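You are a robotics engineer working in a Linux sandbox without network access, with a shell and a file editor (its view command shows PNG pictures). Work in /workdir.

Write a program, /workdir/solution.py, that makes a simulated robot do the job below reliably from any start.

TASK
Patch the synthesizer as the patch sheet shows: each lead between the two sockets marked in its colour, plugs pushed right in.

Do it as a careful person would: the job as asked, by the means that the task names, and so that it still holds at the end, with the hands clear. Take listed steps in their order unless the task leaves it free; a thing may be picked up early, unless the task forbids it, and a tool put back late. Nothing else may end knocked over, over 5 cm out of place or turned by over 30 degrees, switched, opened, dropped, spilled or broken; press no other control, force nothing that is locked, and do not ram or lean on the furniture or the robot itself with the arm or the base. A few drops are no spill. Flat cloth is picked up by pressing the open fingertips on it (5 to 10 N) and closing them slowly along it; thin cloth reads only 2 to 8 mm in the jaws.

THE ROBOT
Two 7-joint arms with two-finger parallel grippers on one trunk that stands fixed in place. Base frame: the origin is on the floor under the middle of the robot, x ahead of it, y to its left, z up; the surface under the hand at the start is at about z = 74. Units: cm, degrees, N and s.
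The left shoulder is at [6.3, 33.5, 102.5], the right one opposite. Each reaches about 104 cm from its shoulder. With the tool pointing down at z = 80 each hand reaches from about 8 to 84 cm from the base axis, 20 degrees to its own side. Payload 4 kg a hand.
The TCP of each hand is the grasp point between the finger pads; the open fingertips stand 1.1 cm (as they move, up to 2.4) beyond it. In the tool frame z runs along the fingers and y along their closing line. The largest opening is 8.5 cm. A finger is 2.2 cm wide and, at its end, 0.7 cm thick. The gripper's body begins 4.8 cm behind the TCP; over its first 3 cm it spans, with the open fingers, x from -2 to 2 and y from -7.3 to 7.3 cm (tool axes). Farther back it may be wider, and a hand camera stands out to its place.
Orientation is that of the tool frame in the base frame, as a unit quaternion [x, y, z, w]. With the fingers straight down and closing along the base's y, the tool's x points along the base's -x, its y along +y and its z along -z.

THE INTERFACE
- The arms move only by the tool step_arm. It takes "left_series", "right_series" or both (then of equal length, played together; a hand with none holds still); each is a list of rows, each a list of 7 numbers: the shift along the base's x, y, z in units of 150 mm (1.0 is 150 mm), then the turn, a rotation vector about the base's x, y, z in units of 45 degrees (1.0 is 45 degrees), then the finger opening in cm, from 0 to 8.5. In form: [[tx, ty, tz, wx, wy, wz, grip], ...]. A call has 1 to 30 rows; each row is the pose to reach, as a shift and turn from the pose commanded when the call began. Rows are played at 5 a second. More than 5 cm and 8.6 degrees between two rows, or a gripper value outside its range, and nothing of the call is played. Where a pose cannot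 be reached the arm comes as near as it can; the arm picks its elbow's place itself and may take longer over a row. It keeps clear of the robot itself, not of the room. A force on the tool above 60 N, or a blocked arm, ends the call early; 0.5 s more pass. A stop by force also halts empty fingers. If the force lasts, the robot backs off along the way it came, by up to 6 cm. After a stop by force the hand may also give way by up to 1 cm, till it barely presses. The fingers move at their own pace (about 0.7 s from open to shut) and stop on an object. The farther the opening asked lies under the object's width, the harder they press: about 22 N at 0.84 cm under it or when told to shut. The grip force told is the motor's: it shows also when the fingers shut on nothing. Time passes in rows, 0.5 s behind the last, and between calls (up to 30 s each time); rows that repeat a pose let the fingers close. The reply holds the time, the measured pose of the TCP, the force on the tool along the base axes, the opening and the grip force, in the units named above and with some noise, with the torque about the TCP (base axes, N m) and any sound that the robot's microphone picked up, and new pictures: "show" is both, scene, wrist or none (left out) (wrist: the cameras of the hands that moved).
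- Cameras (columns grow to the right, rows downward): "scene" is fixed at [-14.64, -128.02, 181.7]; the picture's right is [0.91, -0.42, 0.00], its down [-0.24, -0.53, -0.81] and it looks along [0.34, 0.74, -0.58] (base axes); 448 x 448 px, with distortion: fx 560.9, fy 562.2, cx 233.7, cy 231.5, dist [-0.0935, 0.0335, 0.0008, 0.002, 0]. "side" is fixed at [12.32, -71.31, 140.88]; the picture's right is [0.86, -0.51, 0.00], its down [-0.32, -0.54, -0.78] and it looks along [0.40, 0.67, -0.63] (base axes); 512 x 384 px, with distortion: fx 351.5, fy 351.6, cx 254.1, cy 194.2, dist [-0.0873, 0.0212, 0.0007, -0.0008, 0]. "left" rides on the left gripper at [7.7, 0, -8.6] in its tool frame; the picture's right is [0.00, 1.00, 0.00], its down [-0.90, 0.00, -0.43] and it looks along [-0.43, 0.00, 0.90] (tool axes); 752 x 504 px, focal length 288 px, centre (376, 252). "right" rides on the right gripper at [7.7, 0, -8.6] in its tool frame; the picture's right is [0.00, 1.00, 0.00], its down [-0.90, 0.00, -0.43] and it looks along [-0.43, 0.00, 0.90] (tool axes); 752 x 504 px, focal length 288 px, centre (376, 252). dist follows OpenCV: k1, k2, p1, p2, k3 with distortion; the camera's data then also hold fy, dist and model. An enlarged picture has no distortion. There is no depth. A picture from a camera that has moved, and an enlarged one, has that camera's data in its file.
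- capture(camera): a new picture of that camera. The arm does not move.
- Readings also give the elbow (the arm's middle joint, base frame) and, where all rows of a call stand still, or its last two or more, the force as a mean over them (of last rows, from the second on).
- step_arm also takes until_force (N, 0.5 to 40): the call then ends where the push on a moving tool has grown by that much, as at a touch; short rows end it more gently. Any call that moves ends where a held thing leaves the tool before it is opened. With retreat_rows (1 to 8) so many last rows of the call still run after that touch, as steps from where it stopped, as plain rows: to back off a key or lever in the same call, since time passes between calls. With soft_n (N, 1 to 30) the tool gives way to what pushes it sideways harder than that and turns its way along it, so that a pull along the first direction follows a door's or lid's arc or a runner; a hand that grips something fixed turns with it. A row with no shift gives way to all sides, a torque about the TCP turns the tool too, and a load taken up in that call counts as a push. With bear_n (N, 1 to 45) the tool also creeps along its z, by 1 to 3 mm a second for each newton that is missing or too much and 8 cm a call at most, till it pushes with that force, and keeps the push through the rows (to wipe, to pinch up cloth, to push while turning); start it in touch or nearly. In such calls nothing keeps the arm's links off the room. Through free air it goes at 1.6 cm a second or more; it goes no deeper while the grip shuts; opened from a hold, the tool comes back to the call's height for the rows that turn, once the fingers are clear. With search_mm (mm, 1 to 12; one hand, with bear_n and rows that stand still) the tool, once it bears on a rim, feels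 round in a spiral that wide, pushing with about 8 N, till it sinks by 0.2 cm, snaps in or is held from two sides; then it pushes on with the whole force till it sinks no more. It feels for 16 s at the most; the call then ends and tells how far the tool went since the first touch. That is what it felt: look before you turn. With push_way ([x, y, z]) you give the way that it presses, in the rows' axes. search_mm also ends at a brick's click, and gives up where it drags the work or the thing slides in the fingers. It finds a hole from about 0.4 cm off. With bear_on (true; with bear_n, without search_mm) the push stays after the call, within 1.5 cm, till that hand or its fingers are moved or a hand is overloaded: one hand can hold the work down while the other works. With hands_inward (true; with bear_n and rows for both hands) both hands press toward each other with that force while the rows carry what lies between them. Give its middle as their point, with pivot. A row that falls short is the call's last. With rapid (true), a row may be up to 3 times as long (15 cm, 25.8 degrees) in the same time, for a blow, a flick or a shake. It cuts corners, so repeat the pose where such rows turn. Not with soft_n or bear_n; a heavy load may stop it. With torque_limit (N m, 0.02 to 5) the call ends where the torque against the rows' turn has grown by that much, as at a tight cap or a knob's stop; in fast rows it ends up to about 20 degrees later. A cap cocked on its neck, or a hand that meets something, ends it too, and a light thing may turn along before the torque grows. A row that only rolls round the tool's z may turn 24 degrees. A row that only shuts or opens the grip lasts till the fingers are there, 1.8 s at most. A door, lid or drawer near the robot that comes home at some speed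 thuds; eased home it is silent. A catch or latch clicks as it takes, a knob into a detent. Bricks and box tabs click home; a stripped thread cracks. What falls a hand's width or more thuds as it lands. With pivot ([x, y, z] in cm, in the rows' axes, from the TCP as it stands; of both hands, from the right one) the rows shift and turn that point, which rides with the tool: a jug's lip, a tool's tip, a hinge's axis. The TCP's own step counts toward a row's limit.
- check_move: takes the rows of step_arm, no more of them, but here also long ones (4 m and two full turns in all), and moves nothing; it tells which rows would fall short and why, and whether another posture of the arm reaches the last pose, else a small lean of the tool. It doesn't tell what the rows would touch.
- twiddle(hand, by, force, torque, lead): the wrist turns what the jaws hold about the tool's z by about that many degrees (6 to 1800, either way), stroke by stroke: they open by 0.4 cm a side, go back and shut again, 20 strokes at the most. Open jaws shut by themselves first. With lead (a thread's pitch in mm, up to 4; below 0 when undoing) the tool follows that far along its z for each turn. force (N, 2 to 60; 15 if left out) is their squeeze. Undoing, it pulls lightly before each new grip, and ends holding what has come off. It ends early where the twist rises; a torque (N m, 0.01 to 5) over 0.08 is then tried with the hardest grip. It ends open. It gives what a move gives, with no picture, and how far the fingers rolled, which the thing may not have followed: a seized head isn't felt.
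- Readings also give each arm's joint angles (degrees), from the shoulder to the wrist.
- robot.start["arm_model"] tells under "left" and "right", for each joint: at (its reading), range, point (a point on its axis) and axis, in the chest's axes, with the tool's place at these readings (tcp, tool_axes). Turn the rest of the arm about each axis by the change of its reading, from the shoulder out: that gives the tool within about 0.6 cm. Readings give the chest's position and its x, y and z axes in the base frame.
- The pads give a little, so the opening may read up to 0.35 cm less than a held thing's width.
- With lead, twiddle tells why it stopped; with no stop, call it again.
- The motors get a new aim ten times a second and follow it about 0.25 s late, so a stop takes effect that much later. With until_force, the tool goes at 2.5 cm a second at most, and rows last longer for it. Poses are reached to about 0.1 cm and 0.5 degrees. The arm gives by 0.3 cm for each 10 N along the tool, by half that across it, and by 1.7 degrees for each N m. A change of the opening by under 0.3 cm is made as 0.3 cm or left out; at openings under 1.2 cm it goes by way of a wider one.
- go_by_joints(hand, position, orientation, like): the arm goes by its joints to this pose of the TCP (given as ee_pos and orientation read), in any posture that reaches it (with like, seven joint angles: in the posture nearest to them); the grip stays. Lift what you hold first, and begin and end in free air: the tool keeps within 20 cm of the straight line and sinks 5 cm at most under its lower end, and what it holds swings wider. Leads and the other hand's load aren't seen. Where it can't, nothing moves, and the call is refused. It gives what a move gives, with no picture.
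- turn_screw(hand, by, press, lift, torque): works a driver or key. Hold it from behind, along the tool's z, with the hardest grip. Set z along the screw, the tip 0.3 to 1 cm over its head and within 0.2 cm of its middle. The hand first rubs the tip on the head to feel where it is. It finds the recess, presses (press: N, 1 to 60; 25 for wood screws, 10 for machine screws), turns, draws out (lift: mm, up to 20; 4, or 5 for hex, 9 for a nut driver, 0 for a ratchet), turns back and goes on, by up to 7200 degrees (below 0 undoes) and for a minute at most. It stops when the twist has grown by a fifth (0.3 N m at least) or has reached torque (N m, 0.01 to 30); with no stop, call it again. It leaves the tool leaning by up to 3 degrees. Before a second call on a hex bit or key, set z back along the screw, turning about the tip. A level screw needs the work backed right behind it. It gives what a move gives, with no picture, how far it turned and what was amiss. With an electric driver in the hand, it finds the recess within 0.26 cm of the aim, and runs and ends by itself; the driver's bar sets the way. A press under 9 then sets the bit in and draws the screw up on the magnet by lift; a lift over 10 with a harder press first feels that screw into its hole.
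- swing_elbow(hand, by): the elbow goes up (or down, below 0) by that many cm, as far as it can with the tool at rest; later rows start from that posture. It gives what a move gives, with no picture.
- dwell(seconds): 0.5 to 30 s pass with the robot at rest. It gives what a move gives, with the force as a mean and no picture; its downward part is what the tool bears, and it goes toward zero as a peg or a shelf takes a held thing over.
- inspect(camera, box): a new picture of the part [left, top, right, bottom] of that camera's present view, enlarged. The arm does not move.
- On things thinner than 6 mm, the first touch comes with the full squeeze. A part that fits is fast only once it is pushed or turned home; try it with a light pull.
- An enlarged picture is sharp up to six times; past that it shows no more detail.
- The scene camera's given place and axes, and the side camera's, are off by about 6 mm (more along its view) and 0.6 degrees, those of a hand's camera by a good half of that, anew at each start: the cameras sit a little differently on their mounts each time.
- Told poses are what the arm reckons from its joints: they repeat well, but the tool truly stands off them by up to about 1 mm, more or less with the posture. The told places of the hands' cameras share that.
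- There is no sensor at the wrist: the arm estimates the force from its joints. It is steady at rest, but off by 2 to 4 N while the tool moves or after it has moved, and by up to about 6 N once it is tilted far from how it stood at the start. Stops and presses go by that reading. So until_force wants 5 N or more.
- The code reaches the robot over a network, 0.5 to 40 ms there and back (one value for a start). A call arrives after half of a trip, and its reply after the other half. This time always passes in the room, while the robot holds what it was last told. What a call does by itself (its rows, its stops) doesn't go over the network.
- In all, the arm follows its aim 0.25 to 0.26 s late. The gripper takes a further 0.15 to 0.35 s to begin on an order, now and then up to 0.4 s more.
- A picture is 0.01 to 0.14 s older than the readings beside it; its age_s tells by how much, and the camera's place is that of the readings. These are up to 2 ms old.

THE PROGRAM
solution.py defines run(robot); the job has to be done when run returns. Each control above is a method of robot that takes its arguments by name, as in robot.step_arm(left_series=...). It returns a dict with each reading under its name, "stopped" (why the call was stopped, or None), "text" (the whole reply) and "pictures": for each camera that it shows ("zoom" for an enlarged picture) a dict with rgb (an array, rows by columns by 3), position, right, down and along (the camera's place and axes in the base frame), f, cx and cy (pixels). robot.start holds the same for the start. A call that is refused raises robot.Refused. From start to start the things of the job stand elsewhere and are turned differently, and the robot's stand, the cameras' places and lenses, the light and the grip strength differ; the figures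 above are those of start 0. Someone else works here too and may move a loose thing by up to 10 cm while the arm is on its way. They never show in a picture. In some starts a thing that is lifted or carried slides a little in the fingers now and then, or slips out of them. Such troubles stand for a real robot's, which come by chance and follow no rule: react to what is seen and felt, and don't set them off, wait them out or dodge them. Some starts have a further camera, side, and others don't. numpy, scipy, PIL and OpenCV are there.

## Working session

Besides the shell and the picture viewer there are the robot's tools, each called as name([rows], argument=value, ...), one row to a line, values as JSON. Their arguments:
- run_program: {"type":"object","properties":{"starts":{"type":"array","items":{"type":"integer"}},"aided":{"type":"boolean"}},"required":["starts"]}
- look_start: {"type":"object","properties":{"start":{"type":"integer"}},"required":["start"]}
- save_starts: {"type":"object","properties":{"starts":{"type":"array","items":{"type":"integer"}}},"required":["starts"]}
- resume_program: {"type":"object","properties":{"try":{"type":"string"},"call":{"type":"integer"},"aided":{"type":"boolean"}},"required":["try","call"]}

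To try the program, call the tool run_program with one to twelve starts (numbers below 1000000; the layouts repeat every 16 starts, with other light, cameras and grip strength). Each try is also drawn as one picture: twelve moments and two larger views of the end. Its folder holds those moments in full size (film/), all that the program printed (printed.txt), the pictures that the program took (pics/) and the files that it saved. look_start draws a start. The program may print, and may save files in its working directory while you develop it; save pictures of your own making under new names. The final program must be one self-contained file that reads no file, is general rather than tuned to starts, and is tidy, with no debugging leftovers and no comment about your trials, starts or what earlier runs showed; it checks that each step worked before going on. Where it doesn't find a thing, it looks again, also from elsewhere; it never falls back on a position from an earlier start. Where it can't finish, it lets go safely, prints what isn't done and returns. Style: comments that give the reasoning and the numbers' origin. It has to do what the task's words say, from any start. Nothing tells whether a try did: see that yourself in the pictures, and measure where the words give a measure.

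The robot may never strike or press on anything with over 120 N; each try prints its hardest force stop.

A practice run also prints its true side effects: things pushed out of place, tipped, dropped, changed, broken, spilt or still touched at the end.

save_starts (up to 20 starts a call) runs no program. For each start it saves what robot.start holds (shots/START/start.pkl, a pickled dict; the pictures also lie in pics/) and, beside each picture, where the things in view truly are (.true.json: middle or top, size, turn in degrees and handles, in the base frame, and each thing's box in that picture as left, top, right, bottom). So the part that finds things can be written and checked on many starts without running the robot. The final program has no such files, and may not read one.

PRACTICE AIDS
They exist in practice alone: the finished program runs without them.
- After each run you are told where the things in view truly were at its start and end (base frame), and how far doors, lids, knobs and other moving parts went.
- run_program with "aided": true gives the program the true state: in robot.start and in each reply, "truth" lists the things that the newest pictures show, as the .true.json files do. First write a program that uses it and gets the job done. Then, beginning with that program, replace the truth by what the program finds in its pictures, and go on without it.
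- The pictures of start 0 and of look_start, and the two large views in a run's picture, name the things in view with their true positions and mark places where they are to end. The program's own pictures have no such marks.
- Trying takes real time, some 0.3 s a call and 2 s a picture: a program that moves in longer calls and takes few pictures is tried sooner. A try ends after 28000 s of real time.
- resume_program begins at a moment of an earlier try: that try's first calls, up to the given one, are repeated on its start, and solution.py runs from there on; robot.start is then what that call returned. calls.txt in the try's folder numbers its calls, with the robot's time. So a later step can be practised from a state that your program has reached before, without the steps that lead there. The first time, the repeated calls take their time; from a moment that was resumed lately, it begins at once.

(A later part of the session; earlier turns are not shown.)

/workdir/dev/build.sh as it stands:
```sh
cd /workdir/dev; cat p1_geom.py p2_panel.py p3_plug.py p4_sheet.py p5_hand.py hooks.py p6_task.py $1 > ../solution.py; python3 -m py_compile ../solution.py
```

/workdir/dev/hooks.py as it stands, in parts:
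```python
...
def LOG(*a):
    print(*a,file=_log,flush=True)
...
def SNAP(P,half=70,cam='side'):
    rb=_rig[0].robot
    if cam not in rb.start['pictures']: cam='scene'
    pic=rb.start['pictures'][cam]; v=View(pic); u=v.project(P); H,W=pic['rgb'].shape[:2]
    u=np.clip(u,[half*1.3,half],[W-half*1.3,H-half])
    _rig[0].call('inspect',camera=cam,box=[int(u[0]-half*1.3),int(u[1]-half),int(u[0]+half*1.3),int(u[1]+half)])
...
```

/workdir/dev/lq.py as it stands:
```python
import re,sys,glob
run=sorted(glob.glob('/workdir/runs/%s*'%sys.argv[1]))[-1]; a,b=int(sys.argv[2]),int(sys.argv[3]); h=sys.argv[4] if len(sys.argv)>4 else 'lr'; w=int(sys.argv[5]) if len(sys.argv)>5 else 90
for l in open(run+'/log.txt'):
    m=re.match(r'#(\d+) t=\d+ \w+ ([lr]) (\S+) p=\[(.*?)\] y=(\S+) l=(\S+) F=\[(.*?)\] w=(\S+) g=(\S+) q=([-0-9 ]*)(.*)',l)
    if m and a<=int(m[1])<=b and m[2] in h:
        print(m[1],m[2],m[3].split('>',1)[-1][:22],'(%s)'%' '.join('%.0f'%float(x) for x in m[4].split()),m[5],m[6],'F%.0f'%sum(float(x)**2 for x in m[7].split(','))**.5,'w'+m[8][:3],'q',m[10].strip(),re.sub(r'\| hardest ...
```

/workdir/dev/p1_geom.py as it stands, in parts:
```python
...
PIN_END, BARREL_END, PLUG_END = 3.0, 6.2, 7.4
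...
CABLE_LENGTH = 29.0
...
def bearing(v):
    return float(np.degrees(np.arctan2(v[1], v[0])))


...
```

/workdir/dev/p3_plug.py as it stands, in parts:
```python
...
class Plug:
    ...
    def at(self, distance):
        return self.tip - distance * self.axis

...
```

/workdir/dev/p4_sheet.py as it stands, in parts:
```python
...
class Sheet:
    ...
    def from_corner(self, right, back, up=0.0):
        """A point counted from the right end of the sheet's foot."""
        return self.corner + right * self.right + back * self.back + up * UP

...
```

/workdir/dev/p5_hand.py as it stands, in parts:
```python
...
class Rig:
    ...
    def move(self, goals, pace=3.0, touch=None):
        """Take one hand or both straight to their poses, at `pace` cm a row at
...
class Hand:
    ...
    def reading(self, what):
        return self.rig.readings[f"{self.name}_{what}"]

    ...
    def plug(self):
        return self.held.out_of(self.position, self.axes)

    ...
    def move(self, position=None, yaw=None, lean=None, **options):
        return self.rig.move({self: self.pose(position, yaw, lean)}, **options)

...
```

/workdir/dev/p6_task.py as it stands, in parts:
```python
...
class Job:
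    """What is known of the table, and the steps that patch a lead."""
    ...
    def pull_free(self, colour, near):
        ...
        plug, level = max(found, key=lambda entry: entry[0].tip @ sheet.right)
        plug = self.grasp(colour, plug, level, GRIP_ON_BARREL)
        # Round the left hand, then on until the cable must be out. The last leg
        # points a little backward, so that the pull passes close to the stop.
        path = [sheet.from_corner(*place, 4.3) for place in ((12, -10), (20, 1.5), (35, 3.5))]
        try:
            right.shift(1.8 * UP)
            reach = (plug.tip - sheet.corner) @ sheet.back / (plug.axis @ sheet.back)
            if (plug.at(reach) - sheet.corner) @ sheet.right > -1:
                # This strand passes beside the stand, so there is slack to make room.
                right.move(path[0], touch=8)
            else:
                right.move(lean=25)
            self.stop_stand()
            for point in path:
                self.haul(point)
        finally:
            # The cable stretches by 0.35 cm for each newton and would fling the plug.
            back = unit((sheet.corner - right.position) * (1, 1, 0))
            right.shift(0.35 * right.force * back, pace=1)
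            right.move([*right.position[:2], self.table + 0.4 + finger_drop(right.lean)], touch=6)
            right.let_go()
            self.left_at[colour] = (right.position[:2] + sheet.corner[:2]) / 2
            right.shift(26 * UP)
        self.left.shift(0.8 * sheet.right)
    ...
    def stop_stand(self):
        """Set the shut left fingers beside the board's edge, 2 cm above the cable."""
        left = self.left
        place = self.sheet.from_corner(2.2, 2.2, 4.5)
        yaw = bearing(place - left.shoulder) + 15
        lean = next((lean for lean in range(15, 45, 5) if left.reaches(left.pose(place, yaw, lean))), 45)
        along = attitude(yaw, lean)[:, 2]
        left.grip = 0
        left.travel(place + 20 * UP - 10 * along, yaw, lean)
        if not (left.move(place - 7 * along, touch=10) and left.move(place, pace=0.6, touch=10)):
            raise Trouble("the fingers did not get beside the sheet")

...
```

View /workdir/runs/034_start7/film.png

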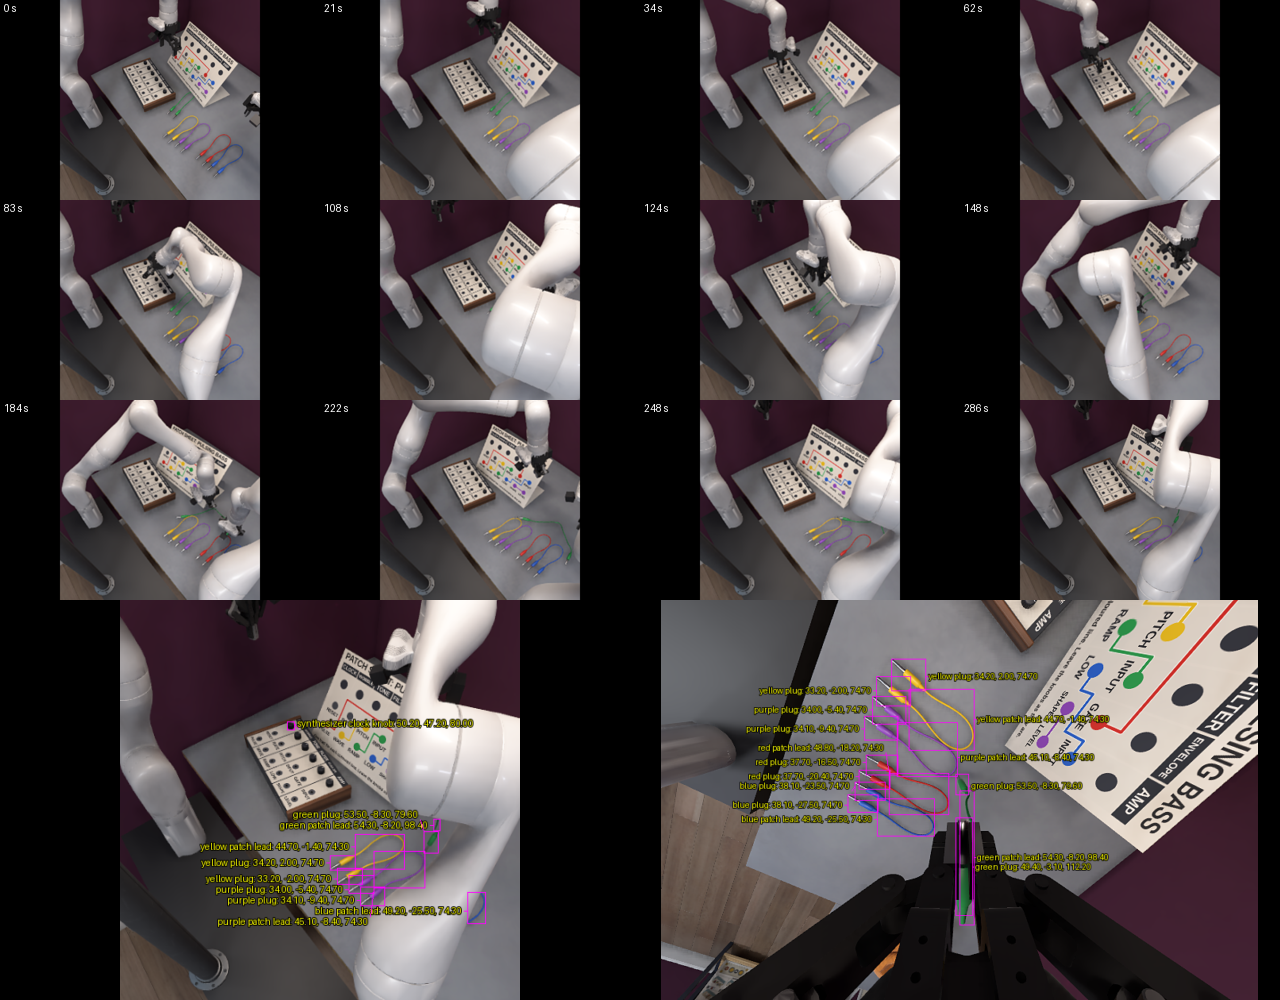

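View /workdir/runs/034_start11/film.png

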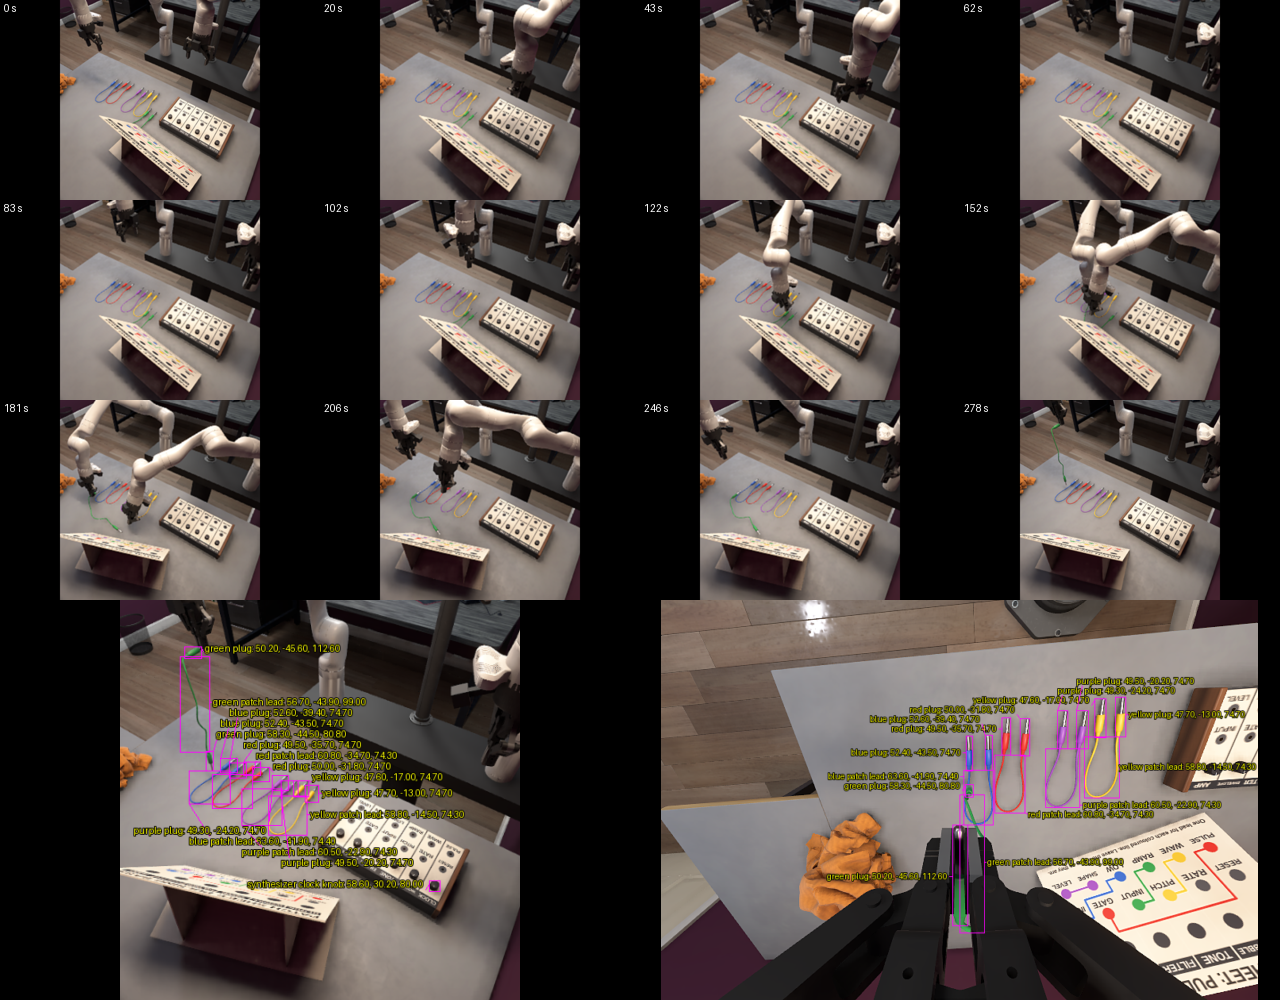

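```bash
cd /workdir/dev; python3 lq.py 034_start11 55 96 lr 170; cat p4_sheet.py
```

```text
56 r glide (58 -5 94) -7 -0 F2 w2.9 q 22 44 -14 61 10 76 139 
58 r glide (62 -11 83) -7 0 F1 w2.9 q 16 52 -12 68 11 61 145 
59 r glide (62 -11 79) -7 0 F2 w2.9 q 16 55 -12 70 12 56 144 
60 r glide (62 -10 77) -7 -0 F2 w2.9 q 16 57 -12 70 12 54 144 
61 r grasp>set_grip>rest (62 -10 77) -7 -0 F3 w1.4 q 16 57 -12 70 12 55 144 
62 r glide (62 -10 78) -7 -0 F2 w1.4 q 16 55 -12 70 12 56 144 
63 r glide (58 -22 78) -7 -0 F2 w1.4 q 5 48 -12 87 12 46 152 
64 l glide (55 11 108) 41 -0 F2 w0.0 q 20 32 -9 57 5 92 112 
65 l glide (58 -5 102) -21 -0 F3 w0.0 q 31 53 -20 30 16 99 160 
66 l glide (65 -10 106) -21 20 F2 w0.0 q 34 51 -17 30 21 82 158 
67 l glide (69 -12 85) -21 20 F5 w0.0 q 34 62 -14 43 22 57 154 
68 l glide (71 -13 79) -21 20 F2 w0.0 q 34 70 -14 38 23 54 154 
69 r glide (58 -22 78) -6 8 F2 w1.4 q 8 44 -9 96 16 34 146 
70 r glide (63 -26 78) -6 8 F1 w1.4 q 2 48 -10 86 15 39 155 
71 r glide (68 -31 78) -6 8 F1 w1.4 q -4 53 -12 75 15 45 161 
72 r glide (69 -35 78) -6 8 F2 w1.4 q -9 54 -15 74 18 46 162 
73 r glide (69 -43 78) -6 8 F3 w1.4 q -20 56 -23 72 25 48 166 
74 r glide>mind_elbow (69 -42 78) -6 8 F3 w1.4 q -18 55 -18 73 19 47 170 right hand out of reach, approached as far as the arm can: row 1
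75 r glide (69 -46 78) -6 8 F2 w1.3 q -26 58 -28 70 30 50 167 
76 r glide>mind_elbow (69 -46 78) -6 8 F2 w1.3 q -23 57 -23 70 24 49 170 right hand out of reach, approached as far as the arm can: row 1
77 r glide (69 -45 78) -6 8 F2 w1.3 q -23 57 -25 71 26 49 168 
78 r glide (69 -45 77) -6 8 F2 w1.3 q -23 58 -24 71 27 48 168 
79 r let_go>set_grip>rest (69 -45 77) -6 8 F2 w2.5 q -23 58 -24 70 27 49 168 
80 r glide (69 -45 103) -6 8 F2 w2.5 q -22 45 -30 47 21 84 175 
81 r glide>mind_elbow (69 -45 103) -6 8 F2 w2.5 q -22 45 -30 47 21 84 175 right hand out of reach, approached as far as the arm can: row 1
82 l glide (71 -14 79) -21 20 F4 w0.0 q 34 71 -14 35 23 56 154 
83 l glide (69 -13 83) -21 20 F5 w0.0 q 34 65 -14 41 23 56 153 
84 l glide (69 -13 102) -21 21 F2 w0.0 q 38 67 -8 2 14 92 163 left hand out of reach, approached as far as the arm can: row 9 (row 9: joint 4 at its end (1 is at the shoulder); short by 0.9 cm and 0.0 degrees)
85 r glide (69 -45 103) -6 0 F2 w2.5 q -19 55 -39 27 32 102 175 
86 r glide (62 -41 104) -77 -0 F2 w2.5 q -21 40 -30 54 18 90 100 
87 r glide>mind_elbow (62 -41 104) -77 -0 F1 w2.5 q -19 39 -24 53 15 90 102 right hand out of reach, approached as far as the arm can: row 1
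88 r glide (50 -34 107) 154 -0 F1 w2.5 q -1 18 0 81 0 81 -25 
89 r glide (44 -31 108) 90 0 F2 w2.5 q 9 10 8 90 -2 81 -91 
90 l glide (56 14 108) -1 35 F4 w0.0 q 27 11 -2 98 24 42 138 
92 l glide (53 20 108) -1 35 F4 w0.0 q 22 3 -1 108 21 38 145 
94 l glide (53 7 108) -1 30 F5 w0.0 q 36 15 -4 90 24 53 130 
96 l glide (47 15 108) -1 42 F4 w0.0 q 36 -2 -3 117 42 37 114 

# ---------------------------------------------------------------------------
# The patch sheet
# ---------------------------------------------------------------------------
# The sheet draws the panel's sockets and knobs as dots, 1.21 times life size.
# It leans at 60 degrees with its lowest dots 7.5 cm above the table.
SHEET_SCALE, SHEET_SLOPE, SHEET_LOWEST_DOTS = 1.21, 60.0, 7.5
SHEET_EDGES = (-3.6, 30.4, -6.6, 18.3)      # left, right, bottom, top, in panel cm
SHEET_WIDTH, SHEET_FOOT = 41.0, 3.5         # its foot is this far in front of the lowest dots
DOTS = np.array([(c * COLUMN_PITCH, back) for back in (0, ROW_PITCH, KNOB_ROW)
                 for c in range(COLUMNS)])


class Sheet:
    """Where the sheet stands: the dot of socket (0, 0), and the bearing it leans to."""

    def __init__(self, origin, yaw):
        self.origin = np.array(origin, float)
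        self.back = heading(yaw)
        self.right = heading(yaw - 90)
        slope = np.radians(SHEET_SLOPE)
        self.uphill = np.cos(slope) * self.back + np.sin(slope) * UP
        self.corner = (self.origin + SHEET_SCALE * SHEET_EDGES[1] * self.right
                       - SHEET_FOOT * self.back - SHEET_LOWEST_DOTS * UP)

    def from_corner(self, right, back, up=0.0):
        """A point counted from the right end of the sheet's foot."""
        return self.corner + right * self.right + back * self.back + up * UP

    def distance(self, point):
        """From a point to the sheet's foot."""
        along = np.clip((point - self.corner) @ self.right, -SHEET_WIDTH, 0)
        return np.linalg.norm(point - self.from_corner(along, 0))

    def traps(self, view, colour):
        """Whether a cable runs in under the sheet. Its lower margin has no colour."""
        strip = lattice(self.from_corner(0, 0, 0.5), self.right, self.back,
                        np.arange(-SHEET_WIDTH, 0.5, 0.1), np.arange(-0.6, 0.3, 0.1))
        return view.sample(colour_masks(view)[colour], strip).sum() > 3

    def points(self, places):
        return self.origin + SHEET_SCALE * np.asarray(places) @ np.array([self.right, self.uphill])

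    def hides(self, view, point):
        """Whether the sheet covers the point's pixel, so that a blob there is print."""
        left, right, bottom, top = SHEET_EDGES
        corners = self.points([(left, bottom), (right, bottom), (right, top), (left, top)])
        normal = np.cross(self.right, self.uphill)
        ray = point - view.position
        along = (self.origin - view.position) @ normal / (ray @ normal)
        met = view.position + along * ray - corners[0]
        return bool(along > 0 and 0 < met @ self.right < SHEET_SCALE * (right - left)
                    and 0 < met @ self.uphill < SHEET_SCALE * (top - bottom))


def find_dots(view, radius):
    """Centres of round spots of ink; lines and letters are too thin to stay."""
    weakest = cv2.GaussianBlur(view.rgb.min(2).astype(np.float32), (0, 0), 0.7)
    paper = cv2.morphologyEx(weakest, cv2.MORPH_CLOSE, disc(2 * radius))
    ink = ((weakest < 0.6 * paper) & (paper > 50)).astype(np.uint8)
    ink = cv2.morphologyEx(ink, cv2.MORPH_OPEN, disc(0.5 * radius))
    _, _, stats, centres = cv2.connectedComponentsWithStats(ink)
    area = stats[:, cv2.CC_STAT_AREA] / (np.pi * radius ** 2)
    return centres[(area > 0.3) & (area < 2.5)]


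def read_sheet(view, table_z, distance):
    """The sheet and {colour: its two sockets}, or None if it is not read whole."""
    radius = 1.1 * view.f / distance
    dots = find_dots(view, radius)
    if len(dots) < len(SOCKETS):
        return None
    pitch = SHEET_SCALE * COLUMN_PITCH
    low = view.on_level(dots, table_z + SHEET_LOWEST_DOTS)

    def nearest(pixels):
        gaps = np.linalg.norm(pixels[:, None] - dots[None], axis=2)
        return gaps.argmin(1), gaps.min(1)

    # Try each pair of dots as neighbours in the lowest row.
    best = (0, None)
    for i, j in itertools.permutations(range(len(dots)), 2):
        step = low[j] - low[i]
        if abs(np.linalg.norm(step) - pitch) < 0.7:
            for column in range(COLUMNS - 1):
                sheet = Sheet(low[i] - column * step, bearing(step) + 90)
                gaps = nearest(view.project(sheet.points(DOTS)))[1]
                score = np.clip(1 - gaps / (2 * radius), 0, 1).sum()
                best = max(best, (score, sheet), key=lambda pair: pair[0])
    if best[0] < 8:
        return None
    sheet = best[1]
    which, gaps = nearest(view.project(sheet.points(DOTS)))
    seen = gaps < 2 * radius
    mapping = cv2.findHomography(DOTS[seen], dots[which[seen]], cv2.RANSAC, 0.4 * radius)[0]
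    if mapping is None:
        return None
    which, gaps = nearest(cv2.perspectiveTransform(DOTS[None], mapping)[0])
    seen = gaps < 0.5 * radius
    if not seen[:len(SOCKETS)].all() or seen[len(SOCKETS):].sum() < 4:
        return None
    patch = {}
    for socket, (u, v) in zip(SOCKETS, np.round(dots[which]).astype(int)):
        half = max(1, int(radius / 3))
        for colour, mask in colour_masks(view).items():
            if mask[v - half:v + half + 1, u - half:u + half + 1].mean() > 0.6:
                patch.setdefault(colour, []).append(socket)
    if not patch or any(len(pair) != 2 for pair in patch.values()):
        return None
    ends = low[which[[0, COLUMNS - 1]]]
    return Sheet(ends[0], bearing(ends[1] - ends[0]) + 90), patch
```

```bash
cd /workdir/dev; grep -E "^#(6[3-9]|7[0-9]|8[0-3]) " ../runs/034_start11/log.txt | cut -c1-210; cat x3.py; cat xs2.sh; ls ../runs/034_start11/film
```

```text
#63 t=135 step_ r pull_free>glide p=[ 57.89 -21.62  78.38] y=-7 l=-0 F=[1.9, -0.5, -0.4] w=1.4 g=29.8 q=5 48 -12 87 12 46 152 
#64 t=138 step_ l travel>glide p=[ 54.55  10.88 108.24] y=41 l=-0 F=[1.3, 1.0, 0.1] w=0.0 g=21.4 q=20 32 -9 57 5 92 112 
#65 t=141 step_ l travel>glide p=[ 57.8   -4.56 101.97] y=-21 l=-0 F=[2.1, -1.1, -1.1] w=0.0 g=21.5 q=31 53 -20 30 16 99 160 
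#66 t=143 step_ l travel>glide p=[ 65.27  -9.81 106.15] y=-21 l=20 F=[1.2, 0.4, -2.1] w=0.0 g=21.3 q=34 51 -17 30 21 82 158 
#67 t=152 step_ l stop_stand>glide p=[ 68.85 -12.31  85.05] y=-21 l=20 F=[1.8, 1.8, -4.0] w=0.0 g=21.1 q=34 62 -14 43 22 57 154 
#68 t=156 step_ l stop_stand>glide p=[ 71.07 -13.16  78.57] y=-21 l=20 F=[1.5, -1.3, -1.4] w=0.0 g=21.1 q=34 70 -14 38 23 54 154 
#69 t=157 step_ r haul>glide p=[ 57.92 -21.6   78.34] y=-6 l=8 F=[1.2, -1.7, -0.9] w=1.4 g=30.0 q=8 44 -9 96 16 34 146 
#70 t=162 step_ r haul>glide p=[ 63.4  -26.35  78.32] y=-6 l=8 F=[1.1, 0.2, -0.7] w=1.4 g=29.9 q=2 48 -10 86 15 39 155 
#71 t=167 step_ r haul>glide p=[ 68.44 -30.82  78.28] y=-6 l=8 F=[1.0, 0.5, -0.9] w=1.4 g=29.7 q=-4 53 -12 75 15 45 161 
#72 t=171 step_ r haul>glide p=[ 68.6  -34.77  78.38] y=-6 l=8 F=[1.4, -0.6, -1.2] w=1.4 g=29.5 q=-9 54 -15 74 18 46 162 
#73 t=176 step_ r haul>glide p=[ 68.76 -42.51  78.35] y=-6 l=8 F=[2.6, -0.5, -1.1] w=1.4 g=30.0 q=-20 56 -23 72 25 48 166 
#74 t=177 swing r haul>glide>mind_elbow p=[ 68.76 -42.44  78.29] y=-6 l=8 F=[2.4, -0.6, -0.5] w=1.4 g=29.2 q=-18 55 -18 73 19 47 170 right hand out of reach, approached as far as the arm can: row 1
#75 t=180 step_ r haul>glide p=[ 68.86 -45.95  78.3 ] y=-6 l=8 F=[1.8, -0.3, -0.4] w=1.36 g=29.8 q=-26 58 -28 70 30 50 167 
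#76 t=182 swing r haul>glide>mind_elbow p=[ 68.87 -45.94  78.33] y=-6 l=8 F=[2.2, 0.1, -0.9] w=1.36 g=29.6 q=-23 57 -23 70 24 49 170 right hand out of reach, approached as far as the arm can: row 1
#77 t=182 step_ r shift>glide p=[ 68.85 -45.09  78.28] y=-6 l=8 F=[1.5, 1.3, -0.8] w=1.36 g=30.0 q=-23 57 -25 71 26 49 168 
#78 t=184 step_ r pull_free>glide p=[ 68.92 -45.07  77.13] y=-6 l=8 F=[1.8, 0.7, 0.2] w=1.36 g=29.9 q=-23 58 -24 71 27 48 168 
#79 t=185 step_ r pull_free>let_go>set_grip>rest p=[ 68.91 -45.08  77.03] y=-6 l=8 F=[1.9, 0.0, -0.5] w=2.56 g=0.0 q=-23 58 -24 70 27 49 168 
#80 t=189 step_ r shift>glide p=[ 68.86 -45.15 103.03] y=-6 l=8 F=[1.3, 0.7, -0.7] w=2.56 g=0.1 q=-22 45 -30 47 21 84 175 
#81 t=190 swing r shift>glide>mind_elbow p=[ 68.85 -45.14 103.06] y=-6 l=8 F=[1.3, 0.8, -0.5] w=2.56 g=0.1 q=-22 45 -30 47 21 84 175 right hand out of reach, approached as far as the arm can: row 1
#82 t=190 step_ l shift>glide p=[ 70.97 -13.97  78.66] y=-21 l=20 F=[2.5, 0.2, -3.2] w=0.0 g=20.9 q=34 71 -14 35 23 56 154 
#83 t=193 step_ l shift>glide p=[ 69.37 -13.34  83.26] y=-21 l=20 F=[1.8, -0.5, -4.6] w=0.0 g=22.0 q=34 65 -14 41 23 56 153 


def run(robot):
    job=Job(robot); left=job.left; right=job.right; _rig[0]=job.rig
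    s=7 if right.position[0]<50 else 11
    st=_pickle.load(open(f'/workdir/runs/021_start{s}/state.pkl','rb')) if False else STATES[s]
    job.panel=Panel(*st['panel']); job.sheet=sh=Sheet(*st['sheet']); left.mount=np.array(st['ml']); right.mount=np.array(st['mr'])
    right.held=Plug(*st['held']); right.grip=0; right.last_yaw=st['yr']; left.last_yaw=110
    robot.start['pictures']={c:robot.capture(camera=c)['pictures'][c] for c in ('side','scene')}
    cam='scene' if s==7 else 'side'
    l,r,b,t=SHEET_EDGES
    corner=sh.points((r,b))
    def shots():
        SNAP(corner+(0,0,4),60 if s==7 else 85,cam); LOG('F',right.reading('ft_force'),left.reading('ft_force'))
    z=right.position[2]
    right.set_grip(2.2); right.shift(3*UP); right.move([58.06,-6.25,z+3] if s==11 else [40.2,11.55,z+3]); right.shift(-3*UP,pace=0.5); right.set_grip(0)
    left.travel(corner+(-9,19,18),-50,25)
    left.look_closely(corner,8)
    right.shift(0.3*UP)
    way=heading(bearing(sh.right)-60)
    p0=right.position; y0=right.yaw
    for k in range(1,8):
        ok=right.move(p0+way*k*2,yaw=y0+min(25,8*k),pace=0.4,touch=14)
        left.look_closely(corner,8)
        if not ok: break

STATES={7: {'panel': [[39.672945135364536, 49.26625951704709, 79.17629165429369], -10.884816422663095], 'sheet': [[67.02141169862833, 39.03952952315704, 81.5], -10.144063466106346], 'ml': [-0.4154899733833019, 0.1251910337523159, 0.599306736181748, 0.0001683054610372957, -0.003803034750279701, -0.0009554540389696846], 'mr': [-0.16644569832846604, 0.11598265507752552, -0.3542922709470687, 1.1755751840231907e-05, -0.00039365363471838814, 0.0028188974162695873], 'held': [[1.4060012681707552, 0.0, 1.8414962829258406], [0.9999754993402928, 0.0, 0.007000051366382685]], 'yl': 109.95021435114131, 'yr': 370.907935449438},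 11: {'panel': [[47.79895537937226, 30.30859556988444, 79.20740450729643], -1.0420745069913897], 'sheet': [[77.33184278194095, 26.188103123363433, 81.5], -6.203007724431714], 'ml': [-0.4530075384717175, -0.23334062378680312, -0.3966867474083225, 0.003399251620044013, -0.004577007163467133, -0.0010725407501833855], 'mr': [0.07731858328857472, -0.018344302413561723, 0.4671361199782532, 0.0013659967582086278, 0.0011967030900934808, 0.007143247475292934], 'held': [[1.4303853589189266, 0.0, 2.0321855059996268], [0.999982354564781, -0.0, 0.0059405857519887395]], 'yl': 110.10984184713976, 'yr': 353.4623202009187}}
r=$(ls -d /workdir/runs/* | tail -1); grep -v PIC $r/log.txt | cut -c1-170; python3 -c "
from ut import *
f=sorted(glob.glob('$r/pics/*zoom.png'),key=lambda x:int(os.path.basename(x).split('_')[0]))
mont(f,4,440,340)"
00_0s.png
01_20s.png
02_43s.png
03_62s.png
04_83s.png
05_102s.png
06_122s.png
07_152s.png
08_181s.png
09_206s.png
10_246s.png
11_278s.png
```

```bash
cd /workdir/dev; grep mount ../runs/034_start11/log.txt; cat > x4.py <<'EOF'


def run(robot):
    job=Job(robot); left=job.left; right=job.right; _rig[0]=job.rig
    robot.start['pictures']={c:robot.capture(camera=c)['pictures'][c] for c in ('side','scene')}
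    right.grip=0; left.grip=0; right.last_yaw=353; left.last_yaw=-21
    c=np.array([69.14,-10.75,74.])
    def shots():
        SNAP(c+(0,0,4),85,'side'); LOG('F',right.reading('ft_force'),left.reading('ft_force'))
    shots()
    right.move(lean=8)
    for p in ([60.5,-24,78.3],[63.4,-26.35,78.3],[66,-28.6,78.3],[68.44,-30.8,78.3],[68.6,-34.8,78.3],[68.7,-38.5,78.3],[68.7,-42.5,78.3]):
        right.move(np.array(p),pace=0.5,touch=18); shots()
EOF
sh build.sh x4.py
```

```text
  mount left [-0.4385, -0.22844, -0.41343, 0.00356, -0.00503, -0.00135] [47.8  30.3  79.22] -1.0435650522968374 0.13496410946339724
  mount right [0.14314, 0.03411, 0.46672, 0.00353, -0.00028, 0.00604] [47.83 30.28 79.22] -1.0106793833101337 0.19728537927163897
```

resume_program(try="034_start11", call=68)

```text
start 11: the program ran to its end; ended at 178 s after 18 calls; force stops 0; side effects: green lead a is still touched; picture: runs/035_start11/film.png
truly, at the start (base frame, cm): red patch lead middle [60.8, -34.8, 74.3]; red plug middle [49.5, -35.7, 74.7], turned -97.0 degrees; red plug middle [50.0, -31.8, 74.7], turned 83.0 degrees; yellow patch lead middle [58.7, -15.0, 74.3]; yellow plug middle [47.6, -17.0, 74.7], turned -90.0 degrees; yellow plug middle [47.6, -13.0, 74.7], turned 90.0 degrees; green patch lead middle [71.1, -10.5, 74.5]; green plug middle [60.0, -10.4, 74.7], turned -96.0 degrees; green plug middle [60.4, -6.5, 74.7], turned 84.0 degrees; blue patch lead middle [63.7, -41.6, 74.4]; blue plug middle [52.6, -43.4, 74.7], turned -90.0 degrees; blue plug middle [52.6, -39.4, 74.7], turned 90.0 degrees; purple patch lead middle [60.5, -22.9, 74.3]; purple plug middle [49.3, -24.2, 74.7], turned -94.0 degrees; purple plug middle [49.5, -20.2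, 74.7], turned 87.0 degrees; synthesizer amp knob middle [58.2, 3.7, 80.0], turned to 135.0 degrees (shut 0.0, open 270.0)
truly, at the end (base frame, cm): red patch lead middle [60.8, -34.8, 74.3]; red plug middle [49.5, -35.7, 74.7], turned -97.0 degrees; red plug middle [50.0, -31.8, 74.7], turned 83.0 degrees; yellow patch lead middle [58.8, -14.5, 74.3]; yellow plug middle [47.6, -17.0, 74.7], turned -90.0 degrees; yellow plug middle [47.7, -13.0, 74.7], turned 95.0 degrees; green patch lead middle [72.6, -28.1, 75.1]; green plug middle [67.2, -42.5, 76.1], turned -40.0 degrees; green plug middle [67.1, -11.4, 74.7], turned 40.0 degrees; blue patch lead middle [63.7, -41.6, 74.4]; blue plug middle [52.6, -43.4, 74.7], turned -90.0 degrees; blue plug middle [52.6, -39.4, 74.7], turned 90.0 degrees; purple patch lead middle [60.5, -22.9, 74.3]; purple plug middle [49.3, -24.2, 74.7], turned -94.0 degrees; purple plug middle [49.5, -20.2, 74.7], turned 87.0 degrees; patch sheet middle [82.0, 0.8, 87.3], turned -87.0 degrees
truly, parts that move: synthesizer amp knob turns from 0 (shut) to 270 (open) degrees: 135 at the start, 135 to 135 on the way, 135 at the end; synthesizer tone knob turns from 0 (shut) to 270 (open) degrees: 135 at the start, 135 to 135 on the way, 135 at the end; synthesizer filter knob turns from 0 (shut) to 270 (open) degrees: 135 at the start, 135 to 135 on the way, 135 at the end; synthesizer envelope knob turns from 0 (shut) to 270 (open) degrees: 135 at the start, 135 to 135 on the way, 135 at the end; synthesizer clock knob turns from 0 (shut) to 270 (open) degrees: 135 at the start, 135 to 135 on the way, 135 at the end
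```

```bash
cd /workdir/dev; sh xs2.sh
```

```text
F [1.7, -1.0, -0.2] [1.5, -1.3, -1.4]
#2 t=157 step_ r glide p=[ 57.89 -21.59  78.34] y=-6 l=8 F=[1.3, -2.0, -1.0] w=1.4 g=30.0 q=8 44 -9 96 16 34 146 
#3 t=160 step_ r glide p=[ 60.57 -23.99  78.27] y=-6 l=8 F=[1.2, 0.2, -0.5] w=1.4 g=29.7 q=4 46 -10 92 17 37 150 
F [1.2, 0.2, -0.5] [1.6, -1.2, -1.4]
#5 t=163 step_ r glide p=[ 63.32 -26.4   78.37] y=-6 l=8 F=[2.5, -0.1, -0.7] w=1.4 g=29.7 q=1 48 -10 86 14 39 156 
F [2.5, -0.1, -0.7] [1.6, -1.1, -1.4]
#7 t=166 step_ r glide p=[ 66.01 -28.55  78.28] y=-6 l=8 F=[1.5, -0.2, -0.8] w=1.4 g=30.1 q=-1 51 -10 80 15 42 158 
F [1.5, -0.2, -0.8] [1.6, -1.2, -1.4]
#9 t=168 step_ r glide p=[ 68.48 -30.84  78.27] y=-7 l=8 F=[0.2, 0.4, -0.4] w=1.4 g=30.0 q=-3 53 -11 75 15 45 161 
F [0.2, 0.4, -0.4] [1.6, -1.3, -1.4]
#11 t=171 step_ r glide p=[ 68.57 -34.16  78.24] y=-6 l=8 F=[0.0, 11.3, -0.9] w=1.4 g=29.7 q=-10 54 -16 75 18 46 163 
F [0.0, 11.3, -0.9] [2.1, -3.8, -2.0]
#13 t=175 step_ r glide p=[ 68.7  -39.07  78.35] y=-6 l=8 F=[2.1, 0.2, -1.3] w=1.4 g=29.6 q=-14 55 -18 74 22 47 164 
F [2.1, 0.2, -1.3] [1.7, 0.9, -2.4]
#15 t=178 step_ r glide p=[ 68.7  -42.6   78.28] y=-6 l=8 F=[2.2, 0.3, -1.4] w=1.4 g=29.6 q=-20 56 -23 72 26 49 166 
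F [2.2, 0.3, -1.4] [1.6, 0.9, -2.5]
```

View /workdir/tmp/v.png

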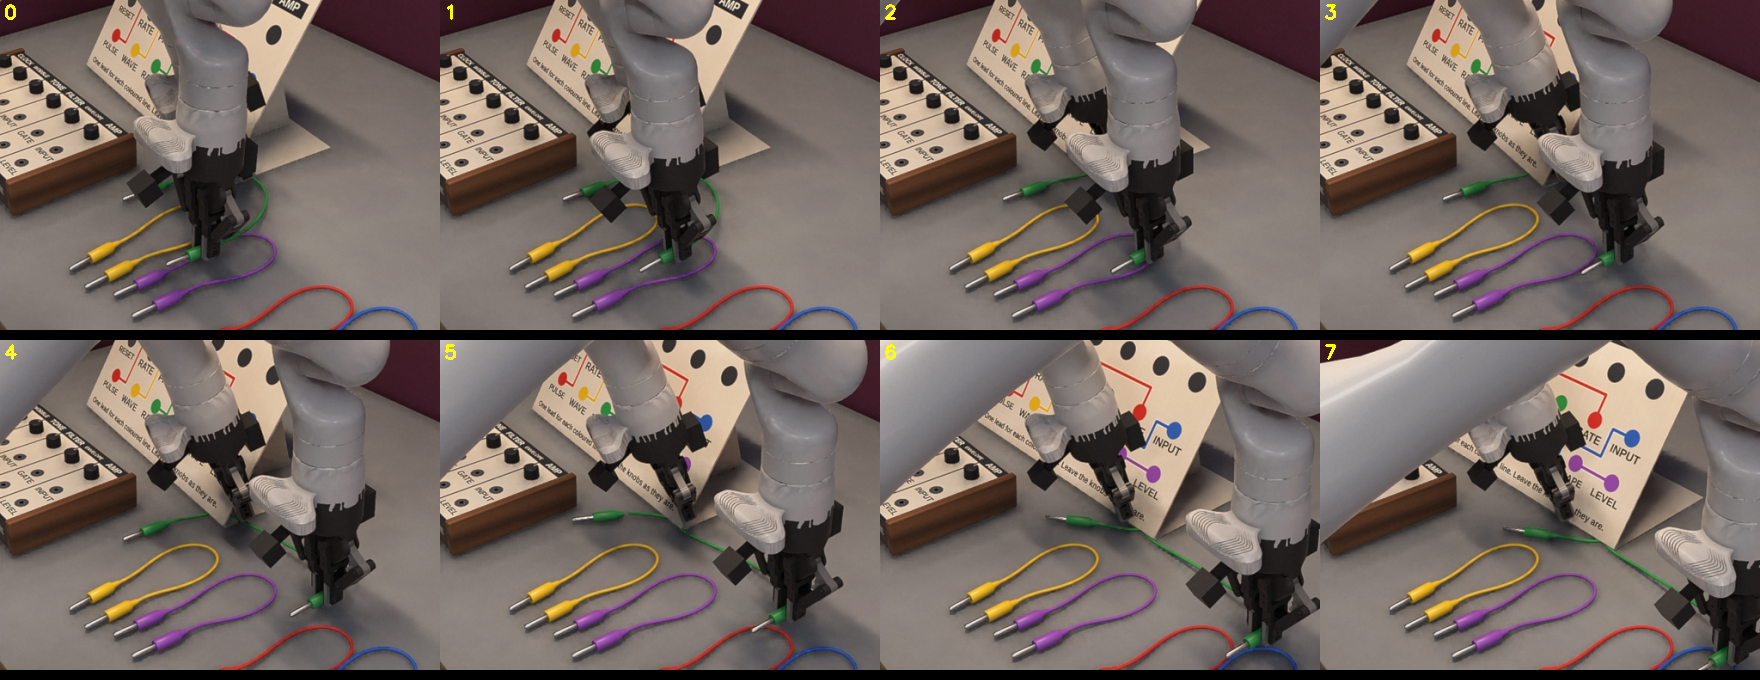

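```bash
cd /workdir/dev; python3 lq.py 034_start7 60 86 lr 170; python3 lq.py 034_start9 58 78 lr 170; grep -nE "^(CABLE_LENGTH|PIN_END|PLUG_END|HAND_LENGTH|WRIST_REACH|FINGERTIP|CASE|BARREL_MIDDLE)|CABLE_LENGTH" p1_geom.py p2_panel.py p3_plug.py
```

```text
60 r glide (45 8 83) 11 0 F2 w2.9 q 40 48 -12 77 11 56 137 
61 r glide (45 8 79) 11 -0 F2 w2.9 q 40 51 -12 78 12 52 136 
62 r glide (45 8 77) 11 -0 F2 w2.9 q 40 53 -12 79 12 49 135 
63 r grasp>set_grip>rest (45 8 77) 11 0 F2 w1.3 q 40 53 -12 79 12 49 135 
64 r glide (45 8 78) 11 0 F1 w1.3 q 41 51 -11 78 11 51 136 
65 r glide (45 8 78) 11 25 F2 w1.3 q 65 45 14 102 27 18 110 
66 l glide (50 24 112) 47 -0 F3 w0.0 q 12 18 0 72 -0 90 122 
67 l glide (57 1 108) -17 -0 F2 w0.0 q 28 45 -14 33 10 103 161 
68 l glide (57 1 108) -17 15 F2 w0.0 q 27 31 -15 62 13 75 157 
69 l glide (58 1 85) -17 15 F2 w0.0 q 29 42 -9 85 17 40 151 
70 l glide (59 0 78) -17 15 F1 w0.0 q 29 50 -8 84 19 34 149 
71 r glide (45 4 78) 11 21 F3 w1.3 q 56 42 7 105 26 19 116 
72 r glide (45 -2 79) 12 14 F15 w1.3 q 40 39 -3 108 23 22 130 
73 r glide (45 -8 78) 10 7 F1 w1.3 q 28 39 -9 108 21 28 137 
74 r glide (51 -13 78) 10 7 F2 w1.3 q 16 41 -13 104 21 30 146 
75 r glide (55 -17 78) 10 8 F2 w1.3 q 10 43 -14 100 21 32 154 
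76 r glide (55 -21 78) 10 8 F3 w1.3 q 4 42 -15 102 22 30 157 
77 r glide (55 -28 78) 10 8 F2 w1.3 q -11 43 -23 105 31 30 157 
78 r glide>mind_elbow (55 -28 78) 10 8 F1 w1.3 q -6 41 -16 105 22 28 165 right hand out of reach, approached as far as the arm can: row 1
79 r glide (55 -32 78) 10 8 F2 w1.3 q -18 44 -28 105 35 32 159 
80 r glide>mind_elbow (55 -32 78) 10 8 F1 w1.3 q -16 43 -24 105 30 30 164 right hand out of reach, approached as far as the arm can: row 1
81 r glide (55 -32 78) 10 8 F1 w1.3 q -15 43 -24 105 30 30 163 
82 r glide (55 -32 77) 10 8 F3 w1.3 q -16 45 -25 105 34 29 159 
83 r let_go>set_grip>rest (55 -32 77) 10 8 F1 w2.5 q -16 44 -25 106 35 29 158 
84 r glide (55 -32 103) 10 8 F2 w2.5 q -29 26 -46 84 20 69 172 
85 r glide>mind_elbow (55 -32 103) 10 8 F2 w2.5 q -25 25 -39 85 16 68 175 right hand out of reach, approached as far as the arm can: row 1
86 l glide (59 -1 79) -17 15 F3 w0.0 q 30 50 -8 83 19 34 148 
58 r glide (51 -13 78) 8 0 F2 w1.4 q 19 44 -9 96 9 41 156 
59 l glide (48 15 111) 46 -0 F1 w0.0 q 19 20 -6 71 2 90 109 
60 l glide (58 -0 106) -18 0 F2 w0.0 q 28 48 -18 31 14 102 161 
61 l glide (61 -2 108) -18 15 F2 w0.0 q 28 40 -18 46 17 82 157 
62 l glide (62 -3 85) -18 15 F3 w0.0 q 27 49 -14 72 21 48 150 
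63 l glide (63 -3 78) -18 15 F2 w0.0 q 28 56 -12 70 22 42 149 
64 r glide (51 -13 78) 8 8 F1 w1.4 q 23 40 -5 105 13 28 151 
65 r glide (56 -17 78) 8 8 F1 w1.4 q 13 44 -9 97 14 33 158 
66 r glide (62 -21 78) 8 8 F1 w1.4 q 3 49 -17 88 21 38 160 
67 r glide (63 -25 78) 8 8 F2 w1.4 q -4 49 -21 88 25 39 161 
68 r glide>mind_elbow (63 -25 78) 8 8 F2 w1.4 q 0 48 -12 88 15 37 169 right hand out of reach, approached as far as the arm can: row 1
69 r glide (63 -32 78) 8 8 F1 w1.4 q -16 51 -29 87 33 42 163 
70 r glide>mind_elbow (63 -32 78) 8 8 F2 w1.4 q -13 50 -24 87 27 40 167 right hand out of reach, approached as far as the arm can: row 1
71 r glide (64 -36 78) 8 8 F1 w1.4 q -23 53 -34 86 37 44 164 
72 r glide>mind_elbow (64 -36 78) 8 8 F2 w1.4 q -17 50 -23 86 25 40 173 right hand out of reach, approached as far as the arm can: row 1
73 r glide (64 -35 78) 8 8 F3 w1.4 q -18 51 -25 86 28 41 170 
74 r glide (64 -35 77) 8 8 F2 w1.4 q -19 52 -28 86 32 40 167 
75 r let_go>set_grip>rest (64 -35 77) 8 8 F2 w2.4 q -19 52 -28 87 32 40 167 
76 r glide (64 -35 103) 8 8 F2 w2.4 q -25 38 -44 65 27 78 173 
77 r glide>mind_elbow (64 -35 103) 8 8 F2 w2.4 q -23 37 -39 65 23 77 176 right hand out of reach, approached as far as the arm can: row 1
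78 l glide (63 -4 79) -18 15 F1 w0.0 q 29 56 -12 69 22 43 149 
p1_geom.py:19:CASE = (-4.0, 30.5, -3.9, 15.9)     # left, right, front, back, from socket (0, 0)
p1_geom.py:22:PIN_END, BARREL_END, PLUG_END = 3.0, 6.2, 7.4
p1_geom.py:24:CABLE_LENGTH = 29.0
p1_geom.py:26:FINGERTIP = 2.4             # nearly shut fingertips beyond the TCP (from the task)
p1_geom.py:29:HAND_LENGTH = 31.0          # wrist joint to TCP (from the arm model)
p1_geom.py:31:WRIST_REACH = (26.0, 71.0)
p3_plug.py:13:BARREL_MIDDLE = 4.7
```

```bash
cd /workdir/dev; python3 - <<'EOF'
s=open('p6_task.py').read()
s=s.replace("""            if (plug.at(reach) - sheet.corner) @ sheet.right > -1:
                # This strand passes beside the stand, so there is slack to make room.
                right.move(path[0], touch=8)
            else:
                right.move(lean=25)
""","""            if (plug.at(reach) - sheet.corner) @ sheet.right > -1:
                # This strand passes beside the stand. The other is held 4.5 cm
                # from the corner at most, and its slack makes room for the left hand.
                room = np.clip(CABLE_LENGTH + PLUG_END + reach - 6.5, 10, 17)
                path[0] = sheet.from_corner(room, -5, 4.3)
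                right.move(path[0], touch=8)
            else:
                right.move(lean=25)
""")
s=s.replace('''        """Set the shut left fingers beside the board's edge, 2 cm above the cable."""
        left = self.left
        place = self.sheet.from_corner(2.2, 2.2, 4.5)
        yaw = bearing(place - left.shoulder) + 15
''','''        """Set the shut left fingers beside the board's edge, 2 cm above the cable.
        They hook a little behind it, or their taper would wedge it off."""
        left = self.left
        place = self.sheet.from_corner(2.1, 3.0, 4.5)
        yaw = bearing(self.sheet.back) + 8
''')
open('p6_task.py','w').write(s)
EOF
grep -n "def at" -A4 p3_plug.py p1_geom.py | head -20; sed -n 1,60p p3_plug.py
```

```text
p3_plug.py:46:    def at(self, distance):
p3_plug.py-47-        return self.tip - distance * self.axis
p3_plug.py-48-
p3_plug.py-49-    def middle(self):
p3_plug.py-50-        return self.at(BARREL_MIDDLE)
--
p1_geom.py:72:def attitude(yaw, lean=0.0):
p1_geom.py-73-    """Tool axes. Upright at yaw 0 the camera is on the robot's side; a
p1_geom.py-74-    positive lean tips the hand over toward its camera."""
p1_geom.py-75-    return turn(UP, yaw) @ turn([0, 1, 0], -lean) @ np.diag([-1.0, 1.0, -1.0])
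p1_geom.py-76-

# ---------------------------------------------------------------------------
# Colours and plugs
# ---------------------------------------------------------------------------
# Hue windows (degrees) after white balance, alike for print and plastic. The
# gaps leave out wood and orange cloth (15 to 30) and plum paint (310 to 340).
HUES = {"red": (-10, 11), "yellow": (35, 62), "green": (105, 165),
        "blue": (203, 243), "purple": (262, 299)}

# The coloured part's outline as two convex pieces of (distance from tip, radius).
PROFILE = ([(3.0, 0.62), (3.1, 0.70), (6.05, 0.70), (6.3, 0.60), (6.6, 0.42)],
           [(6.3, 0.46), (7.4, 0.28)])
BARREL_MIDDLE = 4.7
WIDE_GATES = (1.0, 0.5, 0.25, 0.12)     # for a fit that may start 1 cm off


def colour_masks(view):
    """A mask of each lead colour. Table, panel and gripper are grey, so the
    median of the unsaturated pixels tells the camera's cast."""
    if not hasattr(view, "masks"):
        rgb = cv2.GaussianBlur(view.rgb.astype(np.float32), (0, 0), 0.7) / 255
        hsv = cv2.cvtColor(rgb, cv2.COLOR_RGB2HSV)
        grey = rgb[(hsv[..., 1] < 0.3) & (hsv[..., 2] > 0.2)]
        if len(grey) > 1000:
            rgb = rgb / np.median(grey / grey.mean(1, keepdims=True), 0)
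        hue, saturation, value = cv2.split(cv2.cvtColor(rgb, cv2.COLOR_RGB2HSV))
        chroma = saturation * value
        view.masks = {}
        for colour, (low, high) in HUES.items():
            own = chroma * ((wrap(hue, -30) > low) & (wrap(hue, -30) < high) & (saturation > 0.2))
            # Cutting at 0.4 of the chroma close by puts the edge in the same
            # place in bright light, in shadow and in a blurred picture.
            nearby = cv2.dilate(own, disc(5))
            strong = cv2.dilate(((saturation > 0.36) & (own > 0.07)).astype(np.uint8), disc(3))
            view.masks[colour] = ((own > 0.4 * nearby) & (strong > 0)).astype(np.uint8)
    return view.masks


class Plug:
    """A plug's tip and the unit vector from its tail toward its tip."""

    def __init__(self, tip, axis):
        self.tip = np.array(tip, float)
        self.axis = unit(axis)

    def at(self, distance):
        return self.tip - distance * self.axis

    def middle(self):
        return self.at(BARREL_MIDDLE)

    def into(self, position, axes):
        return Plug((self.tip - position) @ axes, self.axis @ axes)

    def out_of(self, position, axes):
        return Plug(position + axes @ self.tip, axes @ self.axis)

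    def turned(self, pivot, rotation):
        return Plug(pivot + rotation @ (self.tip - pivot), rotation @ self.axis)
```

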